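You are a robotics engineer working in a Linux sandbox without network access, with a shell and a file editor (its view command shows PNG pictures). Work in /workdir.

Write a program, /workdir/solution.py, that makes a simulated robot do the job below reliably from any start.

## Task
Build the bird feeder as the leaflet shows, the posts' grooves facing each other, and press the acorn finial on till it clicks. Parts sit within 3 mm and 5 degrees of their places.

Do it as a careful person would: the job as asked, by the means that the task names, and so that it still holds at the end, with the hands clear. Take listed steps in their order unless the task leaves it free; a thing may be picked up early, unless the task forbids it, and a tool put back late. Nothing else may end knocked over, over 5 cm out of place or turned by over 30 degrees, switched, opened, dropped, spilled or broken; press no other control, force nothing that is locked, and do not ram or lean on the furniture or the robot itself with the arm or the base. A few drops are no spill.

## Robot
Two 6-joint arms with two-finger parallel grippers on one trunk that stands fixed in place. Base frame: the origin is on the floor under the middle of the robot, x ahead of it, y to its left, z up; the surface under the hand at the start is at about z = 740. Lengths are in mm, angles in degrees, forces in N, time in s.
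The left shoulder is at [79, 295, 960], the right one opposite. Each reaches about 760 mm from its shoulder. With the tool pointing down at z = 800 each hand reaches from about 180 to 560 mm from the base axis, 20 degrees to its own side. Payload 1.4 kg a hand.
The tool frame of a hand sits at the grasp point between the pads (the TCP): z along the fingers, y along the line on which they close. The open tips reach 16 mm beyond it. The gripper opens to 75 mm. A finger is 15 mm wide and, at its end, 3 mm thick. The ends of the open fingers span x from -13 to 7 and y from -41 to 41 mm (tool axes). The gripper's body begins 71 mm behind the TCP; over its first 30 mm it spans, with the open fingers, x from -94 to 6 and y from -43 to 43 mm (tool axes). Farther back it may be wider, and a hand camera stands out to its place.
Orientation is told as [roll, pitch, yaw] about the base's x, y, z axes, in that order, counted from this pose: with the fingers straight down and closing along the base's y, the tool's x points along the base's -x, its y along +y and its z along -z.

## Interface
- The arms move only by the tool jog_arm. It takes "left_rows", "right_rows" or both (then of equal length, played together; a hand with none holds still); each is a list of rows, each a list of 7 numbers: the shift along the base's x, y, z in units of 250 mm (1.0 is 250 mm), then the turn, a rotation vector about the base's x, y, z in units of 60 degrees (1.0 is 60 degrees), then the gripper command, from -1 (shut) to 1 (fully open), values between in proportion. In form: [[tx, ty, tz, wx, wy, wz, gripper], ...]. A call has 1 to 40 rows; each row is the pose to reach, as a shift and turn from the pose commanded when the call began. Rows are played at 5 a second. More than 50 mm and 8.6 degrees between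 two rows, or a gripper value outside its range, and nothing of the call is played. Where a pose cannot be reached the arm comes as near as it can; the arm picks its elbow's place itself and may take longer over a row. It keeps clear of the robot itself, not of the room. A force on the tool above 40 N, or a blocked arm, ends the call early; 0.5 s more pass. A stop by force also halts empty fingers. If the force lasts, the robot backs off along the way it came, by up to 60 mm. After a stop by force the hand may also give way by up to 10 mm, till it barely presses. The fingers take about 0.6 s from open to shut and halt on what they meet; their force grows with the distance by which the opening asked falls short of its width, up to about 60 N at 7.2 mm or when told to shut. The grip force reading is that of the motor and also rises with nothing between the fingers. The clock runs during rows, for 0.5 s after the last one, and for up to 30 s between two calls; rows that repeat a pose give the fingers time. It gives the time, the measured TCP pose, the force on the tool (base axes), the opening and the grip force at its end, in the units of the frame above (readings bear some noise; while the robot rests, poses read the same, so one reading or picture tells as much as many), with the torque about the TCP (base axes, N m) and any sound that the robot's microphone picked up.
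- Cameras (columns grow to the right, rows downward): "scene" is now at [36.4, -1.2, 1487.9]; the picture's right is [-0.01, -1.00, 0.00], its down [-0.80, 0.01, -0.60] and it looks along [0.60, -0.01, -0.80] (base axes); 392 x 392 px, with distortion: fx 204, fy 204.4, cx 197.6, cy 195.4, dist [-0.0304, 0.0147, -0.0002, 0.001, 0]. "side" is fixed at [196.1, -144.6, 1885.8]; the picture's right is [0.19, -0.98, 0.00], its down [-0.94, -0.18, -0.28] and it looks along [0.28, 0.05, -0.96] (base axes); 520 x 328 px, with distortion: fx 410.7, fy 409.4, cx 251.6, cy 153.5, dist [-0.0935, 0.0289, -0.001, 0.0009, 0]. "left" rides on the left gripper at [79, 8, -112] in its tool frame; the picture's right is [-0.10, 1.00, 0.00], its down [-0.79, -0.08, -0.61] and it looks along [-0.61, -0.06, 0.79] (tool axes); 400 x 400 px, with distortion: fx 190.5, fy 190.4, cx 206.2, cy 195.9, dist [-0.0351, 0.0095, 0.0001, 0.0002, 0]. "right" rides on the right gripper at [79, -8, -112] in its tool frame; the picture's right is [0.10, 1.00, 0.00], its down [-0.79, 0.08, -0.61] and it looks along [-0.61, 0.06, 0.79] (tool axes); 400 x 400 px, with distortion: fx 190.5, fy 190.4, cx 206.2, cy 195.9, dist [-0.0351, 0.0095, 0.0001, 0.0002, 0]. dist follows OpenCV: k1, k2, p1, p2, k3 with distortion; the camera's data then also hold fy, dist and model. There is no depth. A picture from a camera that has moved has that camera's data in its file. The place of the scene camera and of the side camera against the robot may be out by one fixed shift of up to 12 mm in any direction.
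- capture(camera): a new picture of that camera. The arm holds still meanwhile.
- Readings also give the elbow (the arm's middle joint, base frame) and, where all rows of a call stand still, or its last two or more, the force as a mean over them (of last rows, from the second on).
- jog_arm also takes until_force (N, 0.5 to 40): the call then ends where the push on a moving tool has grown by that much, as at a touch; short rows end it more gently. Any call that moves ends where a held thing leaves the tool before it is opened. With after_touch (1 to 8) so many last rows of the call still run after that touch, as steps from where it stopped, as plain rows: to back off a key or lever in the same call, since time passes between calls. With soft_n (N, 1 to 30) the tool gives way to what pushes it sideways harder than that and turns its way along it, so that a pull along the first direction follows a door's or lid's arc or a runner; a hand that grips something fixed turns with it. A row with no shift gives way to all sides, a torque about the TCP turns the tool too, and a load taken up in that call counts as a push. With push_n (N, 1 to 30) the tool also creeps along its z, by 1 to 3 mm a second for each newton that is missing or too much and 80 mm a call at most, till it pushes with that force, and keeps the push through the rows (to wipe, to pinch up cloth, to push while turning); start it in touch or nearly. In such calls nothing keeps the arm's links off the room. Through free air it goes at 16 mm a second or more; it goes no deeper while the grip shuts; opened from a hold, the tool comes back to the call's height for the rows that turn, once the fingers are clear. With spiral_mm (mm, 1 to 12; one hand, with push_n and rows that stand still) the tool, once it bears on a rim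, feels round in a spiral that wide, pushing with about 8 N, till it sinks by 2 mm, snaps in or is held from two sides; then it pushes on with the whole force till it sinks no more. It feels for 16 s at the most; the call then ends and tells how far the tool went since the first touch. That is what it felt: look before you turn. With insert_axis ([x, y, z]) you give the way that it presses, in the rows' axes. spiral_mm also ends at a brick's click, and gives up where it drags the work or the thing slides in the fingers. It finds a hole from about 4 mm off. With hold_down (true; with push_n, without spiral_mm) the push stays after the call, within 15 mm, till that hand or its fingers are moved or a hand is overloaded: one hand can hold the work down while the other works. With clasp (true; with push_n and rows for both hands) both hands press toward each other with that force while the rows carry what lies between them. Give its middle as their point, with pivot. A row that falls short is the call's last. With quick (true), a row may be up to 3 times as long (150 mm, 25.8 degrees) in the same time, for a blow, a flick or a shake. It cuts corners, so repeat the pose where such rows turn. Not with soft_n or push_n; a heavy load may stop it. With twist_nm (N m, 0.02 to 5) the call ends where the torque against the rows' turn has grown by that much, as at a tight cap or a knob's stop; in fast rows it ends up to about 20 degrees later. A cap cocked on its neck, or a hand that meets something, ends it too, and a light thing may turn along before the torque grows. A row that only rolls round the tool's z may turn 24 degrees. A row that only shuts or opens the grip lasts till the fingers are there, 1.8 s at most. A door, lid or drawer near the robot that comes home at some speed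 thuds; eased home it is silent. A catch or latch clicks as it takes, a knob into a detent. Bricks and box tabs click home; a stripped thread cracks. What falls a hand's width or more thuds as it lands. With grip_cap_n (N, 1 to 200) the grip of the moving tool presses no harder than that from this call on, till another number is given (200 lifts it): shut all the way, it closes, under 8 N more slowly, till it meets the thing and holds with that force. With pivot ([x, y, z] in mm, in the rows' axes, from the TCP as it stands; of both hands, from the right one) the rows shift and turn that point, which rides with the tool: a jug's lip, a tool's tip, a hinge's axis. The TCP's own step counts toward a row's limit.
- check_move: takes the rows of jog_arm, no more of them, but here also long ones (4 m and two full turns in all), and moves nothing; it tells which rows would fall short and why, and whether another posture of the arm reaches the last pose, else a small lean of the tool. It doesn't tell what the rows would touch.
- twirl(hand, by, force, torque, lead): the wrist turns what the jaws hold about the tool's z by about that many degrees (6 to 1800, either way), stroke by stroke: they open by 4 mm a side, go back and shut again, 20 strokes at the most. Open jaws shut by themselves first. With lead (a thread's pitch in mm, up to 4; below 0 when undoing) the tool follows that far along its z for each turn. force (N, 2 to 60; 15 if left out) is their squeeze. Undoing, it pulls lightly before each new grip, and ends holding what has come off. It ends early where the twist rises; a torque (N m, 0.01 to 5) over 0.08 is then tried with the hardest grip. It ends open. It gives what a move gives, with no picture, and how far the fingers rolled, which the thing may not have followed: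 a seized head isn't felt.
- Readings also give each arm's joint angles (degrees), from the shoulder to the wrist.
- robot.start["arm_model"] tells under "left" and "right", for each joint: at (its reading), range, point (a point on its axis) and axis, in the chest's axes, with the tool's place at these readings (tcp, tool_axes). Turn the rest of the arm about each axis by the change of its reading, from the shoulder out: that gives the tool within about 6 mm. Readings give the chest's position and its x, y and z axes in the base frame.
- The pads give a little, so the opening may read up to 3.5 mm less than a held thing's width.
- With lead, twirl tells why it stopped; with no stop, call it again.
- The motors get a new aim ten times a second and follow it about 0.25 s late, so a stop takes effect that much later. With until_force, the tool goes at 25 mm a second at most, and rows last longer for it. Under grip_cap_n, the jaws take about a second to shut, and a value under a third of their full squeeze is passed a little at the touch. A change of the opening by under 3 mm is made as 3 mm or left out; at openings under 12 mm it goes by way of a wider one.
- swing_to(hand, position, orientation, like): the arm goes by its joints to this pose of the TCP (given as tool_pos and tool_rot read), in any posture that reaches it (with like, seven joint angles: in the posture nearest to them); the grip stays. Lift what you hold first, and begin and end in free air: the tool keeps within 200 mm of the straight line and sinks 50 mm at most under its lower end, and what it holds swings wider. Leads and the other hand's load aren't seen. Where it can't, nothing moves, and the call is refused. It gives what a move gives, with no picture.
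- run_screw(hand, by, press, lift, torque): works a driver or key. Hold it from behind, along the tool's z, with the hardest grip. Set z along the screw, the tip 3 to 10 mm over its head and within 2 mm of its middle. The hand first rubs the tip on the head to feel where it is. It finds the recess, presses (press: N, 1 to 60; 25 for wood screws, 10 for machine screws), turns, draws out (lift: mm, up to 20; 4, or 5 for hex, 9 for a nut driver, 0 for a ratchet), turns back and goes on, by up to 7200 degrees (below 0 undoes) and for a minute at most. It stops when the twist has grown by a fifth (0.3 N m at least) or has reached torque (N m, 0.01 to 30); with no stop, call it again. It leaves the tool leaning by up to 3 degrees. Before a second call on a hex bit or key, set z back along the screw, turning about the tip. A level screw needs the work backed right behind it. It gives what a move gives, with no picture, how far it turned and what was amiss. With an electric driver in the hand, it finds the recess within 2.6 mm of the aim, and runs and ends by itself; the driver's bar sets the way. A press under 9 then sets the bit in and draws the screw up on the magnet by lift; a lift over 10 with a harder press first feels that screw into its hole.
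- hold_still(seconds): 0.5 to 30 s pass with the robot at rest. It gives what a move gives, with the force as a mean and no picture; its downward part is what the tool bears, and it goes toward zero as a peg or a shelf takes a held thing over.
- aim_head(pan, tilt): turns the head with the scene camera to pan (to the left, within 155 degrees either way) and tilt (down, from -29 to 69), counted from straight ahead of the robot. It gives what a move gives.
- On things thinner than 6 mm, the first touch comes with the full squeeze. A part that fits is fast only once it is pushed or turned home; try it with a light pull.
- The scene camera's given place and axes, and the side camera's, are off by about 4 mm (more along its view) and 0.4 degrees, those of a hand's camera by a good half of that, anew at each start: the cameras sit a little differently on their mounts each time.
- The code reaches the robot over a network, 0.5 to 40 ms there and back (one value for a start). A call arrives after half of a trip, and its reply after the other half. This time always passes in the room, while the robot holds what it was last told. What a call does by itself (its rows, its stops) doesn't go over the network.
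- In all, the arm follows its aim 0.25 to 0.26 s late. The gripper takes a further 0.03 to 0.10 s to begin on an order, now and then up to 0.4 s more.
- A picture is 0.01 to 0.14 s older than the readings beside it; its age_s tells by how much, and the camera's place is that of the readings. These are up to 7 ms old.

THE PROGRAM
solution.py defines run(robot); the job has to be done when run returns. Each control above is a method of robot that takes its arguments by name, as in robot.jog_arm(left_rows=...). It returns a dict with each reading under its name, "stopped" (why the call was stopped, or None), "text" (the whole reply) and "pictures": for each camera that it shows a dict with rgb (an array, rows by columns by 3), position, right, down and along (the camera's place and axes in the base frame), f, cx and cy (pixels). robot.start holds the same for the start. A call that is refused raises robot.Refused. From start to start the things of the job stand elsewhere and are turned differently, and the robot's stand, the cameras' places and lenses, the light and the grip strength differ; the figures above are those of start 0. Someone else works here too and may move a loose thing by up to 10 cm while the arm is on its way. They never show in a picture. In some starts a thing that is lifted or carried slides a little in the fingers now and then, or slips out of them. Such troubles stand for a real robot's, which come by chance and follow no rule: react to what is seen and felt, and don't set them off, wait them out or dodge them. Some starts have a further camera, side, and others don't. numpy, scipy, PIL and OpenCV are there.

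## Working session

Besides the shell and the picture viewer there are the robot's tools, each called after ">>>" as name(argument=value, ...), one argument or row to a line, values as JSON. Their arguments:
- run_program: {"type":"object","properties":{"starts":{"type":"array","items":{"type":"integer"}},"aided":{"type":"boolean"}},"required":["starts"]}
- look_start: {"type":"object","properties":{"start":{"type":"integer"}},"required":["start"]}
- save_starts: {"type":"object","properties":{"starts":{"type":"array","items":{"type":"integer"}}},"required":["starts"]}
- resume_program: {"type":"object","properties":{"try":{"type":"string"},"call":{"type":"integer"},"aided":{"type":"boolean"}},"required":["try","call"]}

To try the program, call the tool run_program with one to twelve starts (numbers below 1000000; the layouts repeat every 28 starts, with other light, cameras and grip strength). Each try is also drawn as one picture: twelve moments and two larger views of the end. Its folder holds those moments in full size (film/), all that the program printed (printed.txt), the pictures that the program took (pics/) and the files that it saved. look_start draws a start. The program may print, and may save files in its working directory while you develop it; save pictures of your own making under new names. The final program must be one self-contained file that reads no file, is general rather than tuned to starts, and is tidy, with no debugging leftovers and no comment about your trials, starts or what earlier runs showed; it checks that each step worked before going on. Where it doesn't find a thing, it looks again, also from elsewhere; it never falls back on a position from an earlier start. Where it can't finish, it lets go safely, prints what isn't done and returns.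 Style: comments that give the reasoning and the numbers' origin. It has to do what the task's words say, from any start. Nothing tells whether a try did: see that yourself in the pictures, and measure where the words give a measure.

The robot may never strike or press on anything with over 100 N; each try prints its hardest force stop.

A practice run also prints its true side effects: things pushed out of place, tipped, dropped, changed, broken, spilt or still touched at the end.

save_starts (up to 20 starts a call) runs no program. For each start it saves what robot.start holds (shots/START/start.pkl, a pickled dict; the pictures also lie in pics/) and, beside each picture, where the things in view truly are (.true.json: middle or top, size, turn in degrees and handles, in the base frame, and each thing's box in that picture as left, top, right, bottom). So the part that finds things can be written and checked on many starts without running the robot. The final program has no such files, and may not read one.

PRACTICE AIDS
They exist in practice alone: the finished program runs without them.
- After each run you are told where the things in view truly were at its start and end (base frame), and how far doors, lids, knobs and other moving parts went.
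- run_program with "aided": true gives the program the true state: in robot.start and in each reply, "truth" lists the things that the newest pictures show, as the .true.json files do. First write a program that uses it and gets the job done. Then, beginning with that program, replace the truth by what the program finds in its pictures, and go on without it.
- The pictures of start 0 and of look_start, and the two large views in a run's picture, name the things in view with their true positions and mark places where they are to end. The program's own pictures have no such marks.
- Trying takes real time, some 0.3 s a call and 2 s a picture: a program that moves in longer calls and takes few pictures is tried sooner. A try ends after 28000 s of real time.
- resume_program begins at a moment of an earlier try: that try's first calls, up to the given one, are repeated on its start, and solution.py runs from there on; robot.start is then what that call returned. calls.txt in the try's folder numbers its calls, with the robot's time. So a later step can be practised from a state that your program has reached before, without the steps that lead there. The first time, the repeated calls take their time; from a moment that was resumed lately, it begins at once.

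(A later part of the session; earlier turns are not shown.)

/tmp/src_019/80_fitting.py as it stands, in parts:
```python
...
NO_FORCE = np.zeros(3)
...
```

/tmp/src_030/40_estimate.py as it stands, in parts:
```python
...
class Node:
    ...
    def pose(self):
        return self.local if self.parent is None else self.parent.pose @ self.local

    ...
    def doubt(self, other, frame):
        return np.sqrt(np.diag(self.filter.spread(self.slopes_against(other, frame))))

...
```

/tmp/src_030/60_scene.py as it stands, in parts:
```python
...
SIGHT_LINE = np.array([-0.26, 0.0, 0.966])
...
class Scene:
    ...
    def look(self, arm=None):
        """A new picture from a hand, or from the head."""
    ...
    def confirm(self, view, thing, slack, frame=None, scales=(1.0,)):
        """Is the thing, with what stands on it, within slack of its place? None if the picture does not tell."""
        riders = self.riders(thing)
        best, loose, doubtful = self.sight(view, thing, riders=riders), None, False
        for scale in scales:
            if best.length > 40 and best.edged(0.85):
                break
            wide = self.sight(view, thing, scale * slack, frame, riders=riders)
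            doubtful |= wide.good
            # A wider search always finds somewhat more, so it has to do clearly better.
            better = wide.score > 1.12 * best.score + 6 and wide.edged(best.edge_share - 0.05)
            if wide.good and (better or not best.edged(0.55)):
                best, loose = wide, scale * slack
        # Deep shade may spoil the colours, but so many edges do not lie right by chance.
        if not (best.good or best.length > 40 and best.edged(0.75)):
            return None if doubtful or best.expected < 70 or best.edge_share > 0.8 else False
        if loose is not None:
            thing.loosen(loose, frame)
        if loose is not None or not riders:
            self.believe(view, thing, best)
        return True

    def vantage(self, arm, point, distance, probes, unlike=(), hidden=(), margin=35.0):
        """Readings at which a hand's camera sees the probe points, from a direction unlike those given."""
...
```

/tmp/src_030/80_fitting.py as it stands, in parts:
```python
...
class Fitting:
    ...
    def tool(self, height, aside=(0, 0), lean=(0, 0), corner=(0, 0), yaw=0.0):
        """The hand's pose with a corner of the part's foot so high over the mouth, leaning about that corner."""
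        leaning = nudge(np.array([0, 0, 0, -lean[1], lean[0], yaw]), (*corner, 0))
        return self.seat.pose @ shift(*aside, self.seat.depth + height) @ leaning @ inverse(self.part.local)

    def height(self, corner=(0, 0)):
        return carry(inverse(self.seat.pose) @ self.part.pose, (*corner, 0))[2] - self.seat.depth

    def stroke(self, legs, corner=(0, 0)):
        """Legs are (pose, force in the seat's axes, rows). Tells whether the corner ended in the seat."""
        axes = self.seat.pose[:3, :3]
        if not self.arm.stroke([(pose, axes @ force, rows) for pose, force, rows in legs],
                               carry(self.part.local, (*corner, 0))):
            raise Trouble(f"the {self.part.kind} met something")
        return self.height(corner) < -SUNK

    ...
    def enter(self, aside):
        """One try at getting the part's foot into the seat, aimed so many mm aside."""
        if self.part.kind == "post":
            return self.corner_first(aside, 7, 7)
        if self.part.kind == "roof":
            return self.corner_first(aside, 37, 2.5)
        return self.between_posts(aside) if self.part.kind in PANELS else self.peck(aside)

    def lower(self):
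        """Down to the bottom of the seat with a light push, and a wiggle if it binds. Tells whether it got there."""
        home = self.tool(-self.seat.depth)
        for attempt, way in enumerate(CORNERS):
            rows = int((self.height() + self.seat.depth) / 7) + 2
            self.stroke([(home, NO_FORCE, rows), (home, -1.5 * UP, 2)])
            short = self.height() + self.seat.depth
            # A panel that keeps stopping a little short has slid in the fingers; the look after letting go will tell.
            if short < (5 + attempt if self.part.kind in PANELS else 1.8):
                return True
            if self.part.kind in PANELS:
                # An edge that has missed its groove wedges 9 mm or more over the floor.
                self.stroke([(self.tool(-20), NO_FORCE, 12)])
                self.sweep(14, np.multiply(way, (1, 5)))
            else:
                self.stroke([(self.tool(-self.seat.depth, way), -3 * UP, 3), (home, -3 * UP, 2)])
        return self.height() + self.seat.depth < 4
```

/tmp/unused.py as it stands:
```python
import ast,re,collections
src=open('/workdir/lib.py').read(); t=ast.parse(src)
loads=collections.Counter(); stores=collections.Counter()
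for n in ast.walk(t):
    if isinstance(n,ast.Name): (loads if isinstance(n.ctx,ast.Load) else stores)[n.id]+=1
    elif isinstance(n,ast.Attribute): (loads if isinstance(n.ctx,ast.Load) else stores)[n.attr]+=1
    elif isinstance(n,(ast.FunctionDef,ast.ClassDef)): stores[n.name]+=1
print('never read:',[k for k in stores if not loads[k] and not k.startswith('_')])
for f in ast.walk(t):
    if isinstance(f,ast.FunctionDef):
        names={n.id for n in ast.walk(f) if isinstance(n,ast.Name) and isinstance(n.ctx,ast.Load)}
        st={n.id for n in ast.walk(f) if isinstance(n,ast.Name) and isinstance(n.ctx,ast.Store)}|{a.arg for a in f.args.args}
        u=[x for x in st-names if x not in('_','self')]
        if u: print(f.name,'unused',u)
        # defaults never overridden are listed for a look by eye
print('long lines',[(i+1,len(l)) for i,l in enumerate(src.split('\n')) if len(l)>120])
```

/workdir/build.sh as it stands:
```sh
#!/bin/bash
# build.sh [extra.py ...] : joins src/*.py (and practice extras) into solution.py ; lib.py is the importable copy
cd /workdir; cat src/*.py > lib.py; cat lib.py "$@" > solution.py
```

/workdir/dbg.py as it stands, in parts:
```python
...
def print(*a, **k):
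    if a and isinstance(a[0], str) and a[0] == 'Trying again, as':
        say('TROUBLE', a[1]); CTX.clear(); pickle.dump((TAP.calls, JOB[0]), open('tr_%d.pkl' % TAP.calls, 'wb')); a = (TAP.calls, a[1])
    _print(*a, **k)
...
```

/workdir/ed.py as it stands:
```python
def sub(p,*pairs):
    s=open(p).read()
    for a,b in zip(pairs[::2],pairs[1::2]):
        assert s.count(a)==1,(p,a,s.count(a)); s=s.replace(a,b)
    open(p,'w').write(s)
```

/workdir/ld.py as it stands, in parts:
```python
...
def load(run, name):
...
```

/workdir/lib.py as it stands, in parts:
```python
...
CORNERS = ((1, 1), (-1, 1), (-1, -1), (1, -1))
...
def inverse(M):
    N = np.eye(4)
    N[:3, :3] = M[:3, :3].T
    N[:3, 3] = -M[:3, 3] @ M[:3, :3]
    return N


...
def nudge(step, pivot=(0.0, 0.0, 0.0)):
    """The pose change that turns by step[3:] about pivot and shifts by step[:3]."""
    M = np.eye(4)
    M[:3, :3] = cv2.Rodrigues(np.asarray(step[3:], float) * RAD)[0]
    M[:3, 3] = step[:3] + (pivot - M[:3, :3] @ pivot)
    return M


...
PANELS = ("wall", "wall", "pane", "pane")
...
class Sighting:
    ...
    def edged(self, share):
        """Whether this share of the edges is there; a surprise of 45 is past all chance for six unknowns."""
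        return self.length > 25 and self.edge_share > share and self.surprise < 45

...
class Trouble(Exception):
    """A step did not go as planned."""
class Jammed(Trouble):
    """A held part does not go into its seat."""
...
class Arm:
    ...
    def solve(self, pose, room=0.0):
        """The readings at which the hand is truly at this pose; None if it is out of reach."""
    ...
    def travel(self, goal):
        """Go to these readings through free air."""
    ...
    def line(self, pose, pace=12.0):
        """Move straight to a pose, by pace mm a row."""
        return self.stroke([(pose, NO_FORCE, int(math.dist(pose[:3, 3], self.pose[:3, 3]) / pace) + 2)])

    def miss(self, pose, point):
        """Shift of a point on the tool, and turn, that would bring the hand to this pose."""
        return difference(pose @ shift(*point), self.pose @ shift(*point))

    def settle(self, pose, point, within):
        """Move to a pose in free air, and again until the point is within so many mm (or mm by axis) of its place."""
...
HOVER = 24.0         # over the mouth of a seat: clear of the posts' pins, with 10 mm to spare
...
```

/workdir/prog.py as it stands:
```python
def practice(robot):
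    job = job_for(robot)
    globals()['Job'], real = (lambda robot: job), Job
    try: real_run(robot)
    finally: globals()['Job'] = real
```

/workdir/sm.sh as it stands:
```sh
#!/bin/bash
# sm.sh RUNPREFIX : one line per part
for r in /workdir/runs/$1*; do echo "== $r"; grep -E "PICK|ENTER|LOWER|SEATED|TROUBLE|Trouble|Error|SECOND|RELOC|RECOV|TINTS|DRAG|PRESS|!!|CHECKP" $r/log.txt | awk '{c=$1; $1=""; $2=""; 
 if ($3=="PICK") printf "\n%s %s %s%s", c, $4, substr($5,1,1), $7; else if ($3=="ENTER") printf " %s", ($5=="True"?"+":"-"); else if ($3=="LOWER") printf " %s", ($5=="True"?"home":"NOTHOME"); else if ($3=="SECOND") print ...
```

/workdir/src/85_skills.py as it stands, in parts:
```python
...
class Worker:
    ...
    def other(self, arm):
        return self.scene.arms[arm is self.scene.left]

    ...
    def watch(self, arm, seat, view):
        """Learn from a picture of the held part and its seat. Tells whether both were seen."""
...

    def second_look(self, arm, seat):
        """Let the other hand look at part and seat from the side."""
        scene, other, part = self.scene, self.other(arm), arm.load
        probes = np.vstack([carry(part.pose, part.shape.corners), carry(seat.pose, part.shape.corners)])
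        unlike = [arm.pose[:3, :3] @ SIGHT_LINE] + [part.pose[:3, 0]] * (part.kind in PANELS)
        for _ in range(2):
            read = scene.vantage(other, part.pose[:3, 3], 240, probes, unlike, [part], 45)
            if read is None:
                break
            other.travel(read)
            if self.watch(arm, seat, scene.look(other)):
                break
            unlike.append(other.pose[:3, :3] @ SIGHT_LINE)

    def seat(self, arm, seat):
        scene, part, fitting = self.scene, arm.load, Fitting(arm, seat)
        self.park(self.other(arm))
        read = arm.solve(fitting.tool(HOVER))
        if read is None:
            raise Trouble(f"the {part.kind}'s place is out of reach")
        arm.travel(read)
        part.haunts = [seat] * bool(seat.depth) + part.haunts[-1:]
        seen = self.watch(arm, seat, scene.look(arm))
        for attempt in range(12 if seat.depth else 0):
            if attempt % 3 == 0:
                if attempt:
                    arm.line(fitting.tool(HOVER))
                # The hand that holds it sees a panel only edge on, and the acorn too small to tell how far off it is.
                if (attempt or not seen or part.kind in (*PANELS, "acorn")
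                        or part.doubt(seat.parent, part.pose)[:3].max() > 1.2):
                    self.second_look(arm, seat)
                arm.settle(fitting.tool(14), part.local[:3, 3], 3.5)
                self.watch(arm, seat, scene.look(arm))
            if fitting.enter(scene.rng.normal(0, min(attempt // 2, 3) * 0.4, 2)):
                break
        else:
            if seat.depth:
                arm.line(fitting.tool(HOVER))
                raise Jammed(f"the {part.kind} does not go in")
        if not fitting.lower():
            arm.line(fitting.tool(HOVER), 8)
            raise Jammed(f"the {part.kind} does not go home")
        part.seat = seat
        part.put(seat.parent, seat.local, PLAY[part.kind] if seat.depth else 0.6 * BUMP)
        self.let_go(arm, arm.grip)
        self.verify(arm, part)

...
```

```bash
cd /workdir && rm -rf /tmp/src_033 && cp -r src /tmp/src_033 && python3 - <<'EOF'
from ed import sub
sub('src/60_scene.py', '''            if wide.good and (better or not best.edged(0.55)):
''', '''            # A panel's few straight edges are easily matched by others behind it: the farther off, the more must show.
            least = 0.55 + (thing.kind in PANELS) * min(wide.surprise, 15) / 75
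            if wide.good and wide.edged(least) and (better or not best.edged(0.55)):
''')
sub('src/80_fitting.py', '''raise Trouble(f"the {self.part.kind} met something")''', '''raise Jammed(f"the {self.part.kind} met something")''')
sub('src/80_fitting.py', '''        home = self.tool(-self.seat.depth)
        for attempt, way in enumerate(CORNERS):
''', '''        home = self.tool(-self.seat.depth)
        if self.part.kind in PANELS:
            # One that stands on a post would turn in the fingers under the long push; a short one makes the hand swerve.
            probe = self.tool(-min(36, self.seat.depth))
            self.stroke([(probe, NO_FORCE, 5)])
            if np.linalg.norm(self.arm.miss(probe, self.part.local[:3, 3])[:3]) > 10:
                return False
        for attempt, way in enumerate(CORNERS):
''', '''        return self.height() + self.seat.depth < 4
''', '''        return self.height() + self.seat.depth < 4

    def lift(self):
        """Straight back out of the seat, as far over its mouth as the arm reaches."""
        heights = [height for height in (HOVER, 16, 10) if self.arm.solve(self.tool(height), -1) is not None]
        self.arm.line(self.tool(max(heights, default=5)), 8)
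''')
sub('src/85_skills.py', '''    def second_look(self, arm, seat):
        """Let the other hand look at part and seat from the side."""
''', '''    def second_look(self, arm, seat, directions):
        """Let the other hand look at part and seat from the side, unlike the directions tried, which it adds to."""
''', '''            read = scene.vantage(other, part.pose[:3, 3], 240, probes, unlike, [part], 45)
            if read is None:
                break
            other.travel(read)
            if self.watch(arm, seat, scene.look(other)):
                break
            unlike.append(other.pose[:3, :3] @ SIGHT_LINE)

    def seat(self, arm, seat):
        scene, part, fitting = self.scene, arm.load, Fitting(arm, seat)
''', '''            read = scene.vantage(other, part.pose[:3, 3], 240, probes, unlike + directions, [part], 45)
            if read is None:
                break
            other.travel(read)
            directions.append(other.pose[:3, :3] @ SIGHT_LINE)
            if self.watch(arm, seat, scene.look(other)):
                break

    def line_up(self, arm, fitting, unsure):
        """Bring the held part close over its seat, till a last look finds its foot within 5 mm of the earlier ones."""
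        part, seat, directions = arm.load, fitting.seat, []
        # The hand that holds it sees a panel only edge on, and the acorn too small to tell how far off it is.
        unsure = unsure or part.kind in (*PANELS, "acorn") or part.doubt(seat.parent, part.pose)[:3].max() > 1.2
        for again in range(3):
            if again:
                fitting.lift()
            if again or unsure:
                self.second_look(arm, seat, directions)
            foot = part.local[:3, 3].copy()
            arm.settle(fitting.tool(14), foot, 3.5)
            self.watch(arm, seat, self.scene.look(arm))
            if math.dist(foot, part.local[:3, 3]) < 5:
                break

    def lead_in(self, arm, fitting, seen):
        """Get the held part's foot into its seat, aimed ever farther aside, and with new looks after three misses."""
        for attempt in range(12):
            if attempt % 3 == 0:
                if attempt:
                    fitting.lift()
                self.line_up(arm, fitting, attempt or not seen)
            if fitting.enter(self.scene.rng.normal(0, min(attempt // 2, 3) * 0.4, 2)):
                return
        raise Jammed(f"the {arm.load.kind} does not go in")

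    def seat(self, arm, seat):
        scene, part, fitting = self.scene, arm.load, Fitting(arm, seat)
''', '''        for attempt in range(12 if seat.depth else 0):
            if attempt % 3 == 0:
                if attempt:
                    arm.line(fitting.tool(HOVER))
                # The hand that holds it sees a panel only edge on, and the acorn too small to tell how far off it is.
                if (attempt or not seen or part.kind in (*PANELS, "acorn")
                        or part.doubt(seat.parent, part.pose)[:3].max() > 1.2):
                    self.second_look(arm, seat)
                arm.settle(fitting.tool(14), part.local[:3, 3], 3.5)
                self.watch(arm, seat, scene.look(arm))
            if fitting.enter(scene.rng.normal(0, min(attempt // 2, 3) * 0.4, 2)):
                break
        else:
            if seat.depth:
                arm.line(fitting.tool(HOVER))
                raise Jammed(f"the {part.kind} does not go in")
        if not fitting.lower():
            arm.line(fitting.tool(HOVER), 8)
            raise Jammed(f"the {part.kind} does not go home")
''', '''        try:
            if seat.depth:
                self.lead_in(arm, fitting, seen)
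            if not fitting.lower():
                raise Jammed(f"the {part.kind} does not go home")
        except Jammed:
            fitting.lift()
            raise
''')
EOF
./build.sh dbg.py prog.py && python3 /tmp/unused.py; python3 replay.py 033_start154 06 238 | tail -12 | cut -c1-200; sed -n 1,150p src/40_estimate.py | grep -n "local" | head -30
```

```text
never read: ['run']
long lines [(1858, 121)]
 233  462.3 SEAT wall [468.7  13.8 764. ]
 234  467.4  travel l [463.9  12.  979.1] q [-41.8  46.4  40.5  77.5  31.1  68.3] err [ 0.   0.7 -0.8  0.5  0.   0.1]
 235  467.4   confirm base True 2193/0.87/0.93/7  
 235  467.4   pic 2 base:559/0.74/0 post :420/0.99/2 panel:156/1.00/1 post:354/0.97/7 post:293/0.65/4 post:369/0.94/5 wall:214/0.83/2 pane:273/0.98/0 pane:205/0.97/0 rel [  0.6   0.9 125. ] [ 0.  -0.2
 235  467.4   confirm wall True 389/0.94/0.96/4 rel [  2.9   0.7 124.9] [ 0.  -1.5 -0.2] F [-1.4  1.4 -0.3] gap 3.1 doubt [0.3, 0.2, 0.4, 0.1, 0.2, 0.1]
 235  467.4  SECOND LOOK
 236  475.0  travel r [481.7 -95.  935.8] q [  6.7  45.7  68.9  73.3  75.9 102. ] err [-0.1  0.3 -0.5  0.3  0.2 -0.2]
 237  475.0   confirm base True 1692/0.81/0.93/2  
 237  475.0   pic 3 post:401/0.90/16 post:408/0.86/13 wall:202/0.83/1 post:331/0.77/2 post:252/0.91/5 rel [  2.5   0.6 124.8] [ 0.1 -1.5 -0.3] F [-1.2  1.2 -0.1] gap 3.1
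 237  475.0   confirm wall None 380/0.54/0.83/3 rel [  2.5   0.6 124.8] [ 0.1 -1.5 -0.3] F [-1.2  1.2 -0.1] gap 3.1 doubt [0.3, 0.2, 0.4, 0.1, 0.2, 0.1]
 238  476.5  travel r [482.4 -93.6 936.4] q [  6.7  45.7  68.9  73.3  75.9 102. ] err [-0.3  0.1  0.1  0.4  0.3  0.1]

47:    def __init__(self, filter_, parent, local, spread):
48:        self.filter, self.parent, self.local = filter_, parent, local
53:        return self.local if self.parent is None else self.parent.pose @ self.local
56:        self.local = self.local @ nudge(change)
78:        self.parent, self.local = parent, pose if parent is None else inverse(parent.pose) @ pose
80:    def put(self, parent, local, spread, frame=None):
83:        self.parent, self.local = parent, local
137:        self.local = self.local @ rotation
```

```bash
cd /workdir && python3 - <<'EOF'
from ed import sub
sub('src/80_fitting.py', "# One that stands on a post would turn in the fingers under the long push; a short one makes the hand swerve.", "# On top of a post it would turn in the fingers under a long push; a short one only makes the hand swerve.")
EOF
cat > prog_off.py <<'EOF'
_enter, _count = Fitting.enter, {}
def _off(f, aside):
    p = f.part
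    if p.kind in PANELS and id(p) not in _count:
        _count[id(p)] = 1
        sign = (1, -1, 1, -1)[len(_count) - 1]
        pads = inverse(p.pose) @ f.arm.pose
        p.local = p.local @ nudge(np.array([7.0 * sign, 0, 4, 0, -7.0 * sign, 0]), pads[:3, 3]); print('forced error', p.kind, sign)
    return _enter(f, aside)
Fitting.enter = _off
EOF
./build.sh dbg.py prog.py prog_off.py && python3 /tmp/unused.py && python3 -c "import solution"
```

```text
never read: ['run']
long lines []
```

>>> resume_program(
  try="033_start154",
  call=224,
)

```text
start 154: the program ran to its end; ended at 884 s after 223 calls; force stops 0; side effects: none; picture: runs/034_start154/film.png
truly, at the start (base frame, mm): feeder base middle [492.0, -34.0, 758.0], turned 76.0 degrees; seed cone middle [657.0, -33.0, 758.0], turned 69.0 degrees; grooved post middle [537.0, 362.0, 813.0], turned -90.0 degrees; grooved post middle [538.0, 302.0, 813.0], turned -90.0 degrees; grooved post middle [538.0, 242.0, 813.0], turned -90.0 degrees; grooved post middle [538.0, 182.0, 813.0], turned -90.0 degrees; port wall middle [401.0, 303.0, 797.0], turned -2.0 degrees; window pane middle [398.0, 183.0, 797.0], turned -2.0 degrees; port wall middle [399.0, 243.0, 797.0], turned -2.0 degrees; window pane middle [396.0, 124.0, 797.0], turned -2.0 degrees; top frame middle [429.0, -253.0, 746.0], turned -87.0 degrees; feeder roof middle [571.0, -462.0, 787.0], turned 64.0 degrees; round cupola roof middle [321.0, -76.0, 749.0], turned 26.0 degrees; acorn finial middle [582.0, -202.0, 752.0], turned -58.0 degrees; panel rack middle [398.0, 213.0, 754.0], turned -92.0 degrees; post rack middle [538.0, 272.0, 753.0], turned -90.0 degrees
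truly, at the end (base frame, mm): feeder base middle [497.0, -35.0, 758.0], turned 118.0 degrees; seed cone middle [498.0, -34.0, 782.0], turned 105.0 degrees; grooved post middle [430.0, -13.0, 811.0], turned -62.0 degrees; grooved post middle [519.0, 33.0, 811.0], turned -152.0 degrees; grooved post middle [476.0, -103.0, 811.0], turned 27.0 degrees; grooved post middle [565.0, -56.0, 811.0], turned 118.0 degrees; port wall middle [475.0, 10.0, 813.0], turned 27.0 degrees; window pane middle [454.0, -58.0, 813.0], turned -62.0 degrees; port wall middle [521.0, -79.0, 813.0], turned 27.0 degrees; window pane middle [543.0, -12.0, 813.0], turned -62.0 degrees; top frame middle [498.0, -35.0, 870.0], turned -62.0 degrees; feeder roof middle [497.0, -36.0, 915.0], turned 118.0 degrees; round cupola roof middle [497.0, -36.0, 943.0], turned -46.0 degrees; acorn finial middle [497.0, -36.0, 970.0], turned -152.0 degrees; panel rack middle [398.0, 213.0, 754.0], turned -92.0 degrees
resumed /workdir/runs/033_start154/ck_06.key 0.0
forced error wall 1
forced error pane -1
forced error pane 1
The feeder is built, and the acorn has clicked.
calls 447 pics 51 sim 884 real 699 cpu 21
```

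```bash
cd /workdir && ./sm.sh 034_start154 | cut -c1-200; grep -E "stroke|ENTER|LOWER|confirm (wall|pane)|SECOND" runs/034_start154/log.txt | head -60 | sed 's/ F \[.*//' | cut -c1-150 | tr -s ' '
```

```text
== /workdir/runs/034_start154

224 wall l35 2nd - - - 2nd 2nd + home [ 0. -0.1 -0. ] [1.6 0. 0.2] ck277
277 pane l40 2nd - - - 2nd + home [-0.4 0.1 -0. ] [ 0.8 -0. 0.2] ck315
315 pane l30 2nd - - - 2nd + home [-0.2 0.1 0. ] [ 0.3 -0. 0. ] ck356
356 frame r20 + home [ 0.3 -0. 0.1] [ 0.2 0.1 -0. ] ck373
373 roof r25 + home [ 0.7 -0.7 0.2] [ 0. 0.1 -0.1] ck394
394 cupola r30 + home [ 0.2 -0.2 -0.3] [-0.3 0.3 0. ] ck411
411 acorn r93 2nd + home [0.1 0.2 0.1] [-0.1 2.8 0. ] ck432
    432  PRESS
    442  !! None ['heard: snap']
    446  PRESSED True
 227 454.1 confirm panel rack True 1479/0.94/0.93/4 
 227 454.1 confirm wall True 297/0.98/0.95/1 
 229 455.9 confirm panel rack True 1479/0.91/0.93/1 
 229 455.9 confirm wall True 330/0.95/0.93/1 
 235 467.4 confirm wall True 406/0.91/0.92/4 rel [ 2.2 1.1 124.4] [ 0.2 -1.3 -0.3]
 235 467.4 SECOND LOOK
 237 474.9 confirm wall None 375/0.51/0.98/2 rel [ 2.1 0.9 124.6] [ 0.2 -1.3 -0.3]
 239 476.5 confirm wall True 304/0.67/1.00/0 rel [ -2.2 0.8 125.6] [ 0.2 0.8 -0.4]
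 241 478.0 confirm wall True 418/0.88/0.94/1 rel [ -0.8 1.7 111. ] [ 0.4 0.1 -0.3]
 244 482.3 stroke False corner [ 8.7 -2.1 2.9] rel [ 7.7 -1.9 112.1] [ -0.7 -12.5 0.2]
 245 483.9 stroke False corner [11.7 -2.9 2.1] rel [ 10.6 -2.8 111.8] [ -0.9 -13.2 0.1]
 246 485.4 stroke False corner [12.3 -3.9 2.1] rel [ 11.2 -3.6 111.9] [ -1.1 -13.4 0.2]
 246 485.4 ENTER wall False [0. 0.]
 250 490.3 stroke False corner [11. -1.2 2.9] rel [ 9.9 -0.9 112.5] [ -0.6 -13.1 0.3]
 251 491.9 stroke False corner [12.9 -2.6 2.3] rel [ 11.7 -2.4 112.2] [ -0.8 -13.5 0.2]
 252 493.4 stroke False corner [12.9 -2.7 2.1] rel [ 11.7 -2.4 112. ] [ -0.8 -13.5 0.2]
 252 493.4 ENTER wall False [0. 0.]
 254 496.1 stroke False corner [ 9.4 -2.2 3. ] rel [ 8.3 -2.1 112.4] [ -0.7 -12.9 0. ]
 255 497.6 stroke False corner [11.5 -4.4 2.2] rel [ 10.4 -4.2 112. ] [ -1.1 -13.4 0.1]
 256 499.1 stroke False corner [12.7 -4.2 2.3] rel [ 11.5 -3.9 112.3] [ -1.3 -13.7 0.2]
 256 499.1 ENTER wall False [-0.5 -0.4]
 257 501.9 SECOND LOOK
 259 503.0 confirm wall True 354/0.67/0.96/2 rel [-17.4 -1.1 115.2] [-0.1 5.4 0.1]
 261 504.8 confirm wall True 409/0.92/0.90/1 rel [ 3.5 0.3 115.9] [-0. -0.9 -0.2]
 262 506.5 SECOND LOOK
 264 507.7 confirm wall True 303/0.71/1.00/1 rel [ -4.3 0.4 125.2] [-0.5 2.3 -0.2]
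 266 509.2 confirm wall True 419/0.84/0.93/3 rel [ 0.8 2.3 114.6] [ 0.1 -0.1 0. ]
 270 515.1 stroke True corner [ 5.8 1. -6. ] rel [ 4.8 1. 102.7] [ 0.1 -11.9 0.1]
 271 520.9 stroke True corner [-7.2 0.1 -9.4] rel [-7.2 0.1 90.4] [ 0. -0.4 -0.1]
 272 525.6 stroke True corner [ -2.3 0.8 -15.1] rel [-2.3 0.8 84.9] [ 0.2 0.2 -0.2]
 272 525.6 ENTER wall True [-0.2 0.2]
 273 527.3 stroke True corner [ 0. 0.7 -36.2] rel [ 0. 0.7 63.8] [-0. -0.2 -0. ]
 274 530.7 stroke True corner [ -0.4 0.1 -99.4] rel [-0.4 0.1 0.6] [ 0.1 -0. -0. ]
 274 530.7 LOWER wall True
 277 533.9 confirm wall True 104/0.83/1.00/1 rel [ 0. -0.1 -0. ] [1.6 0. 0.2]
 280 546.1 confirm panel rack True 1270/0.94/0.93/3 
 280 546.1 confirm pane True 299/0.86/0.84/0 
 282 547.9 confirm panel rack True 1268/0.94/0.90/2 
 282 547.9 confirm pane True 333/0.89/0.73/0 
 287 557.9 confirm pane True 430/0.95/0.69/4 rel [ 2. -0.3 126.2] [ 0.7 -0.5 0.3]
 287 557.9 SECOND LOOK
 289 562.6 confirm pane True 248/0.89/0.90/3 rel [ 1.6 -0.2 125.3] [ 0.7 -0.1 0.4]
 291 564.0 confirm pane True 429/0.92/0.74/0 rel [ 1.7 0.1 115.2] [ 0.2 -0.2 0.1]
 293 569.4 stroke True corner [ 6.3 0.5 -6. ] rel [ 5.4 0.6 102.8] [ 0.1 -12. 0.1]
 294 575.4 stroke False corner [-2.9 4.9 -1.1] rel [-2.9 4.9 97.8] [ 0.8 -1.5 -0. ]
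 294 575.4 ENTER pane False [0. 0.]
 296 578.8 stroke False corner [ 7. -0. -2.8] rel [ 6.1 -0.1 106.1] [ 0.2 -12.1 -0.1]
 297 580.7 stroke True corner [ 6.7 0.9 -6. ] rel [ 5.8 0.9 102.8] [ 0.1 -12. -0. ]
 298 586.6 stroke False corner [-2.7 4.4 -1.1] rel [-2.6 4.4 97.8] [ 1. -1.5 0. ]
 298 586.6 ENTER pane False [0. 0.]
 300 590.1 stroke True corner [ 6.1 -0.2 -4.5] rel [ 5.2 -0.3 104.2] [ -0.3 -11.8 -0.1]
 301 596.0 stroke False corner [-3.4 5.5 -1.5] rel [-3.3 5.5 97.5] [ 0.9 -1.4 0. ]
 301 596.0 ENTER pane False [-0.3 0.3]
 302 597.8 SECOND LOOK
 304 600.4 confirm pane True 320/0.95/0.98/6 rel [ 17.8 1.4 120.8] [ 0.2 -7.1 -0.1]
 306 602.4 confirm pane True 427/0.92/0.73/4 rel [ 2.2 0.6 115.8] [ 0.4 -0.5 -0.1]
 308 607.0 stroke True corner [ 5.2 -0.1 -6. ] rel [ 4.3 -0.1 102.6] [ 0.2 -11.7 0.1]
 309 613.0 stroke True corner [-5.7 -0.8 -9.5] rel [-5.7 -0.7 90.2] [ 0.1 -0.5 -0.1]
 310 617.7 stroke True corner [ 0.6 1.3 -10.1] rel [ 0.6 1.3 89.9] [ 0.2 -0.5 0.2]
 310 617.7 ENTER pane True [ 0.2 -0.8]
```

```bash
cd /workdir && ./build.sh dbg.py prog.py && python3 -c "import solution"
```

```text
(no output)
```

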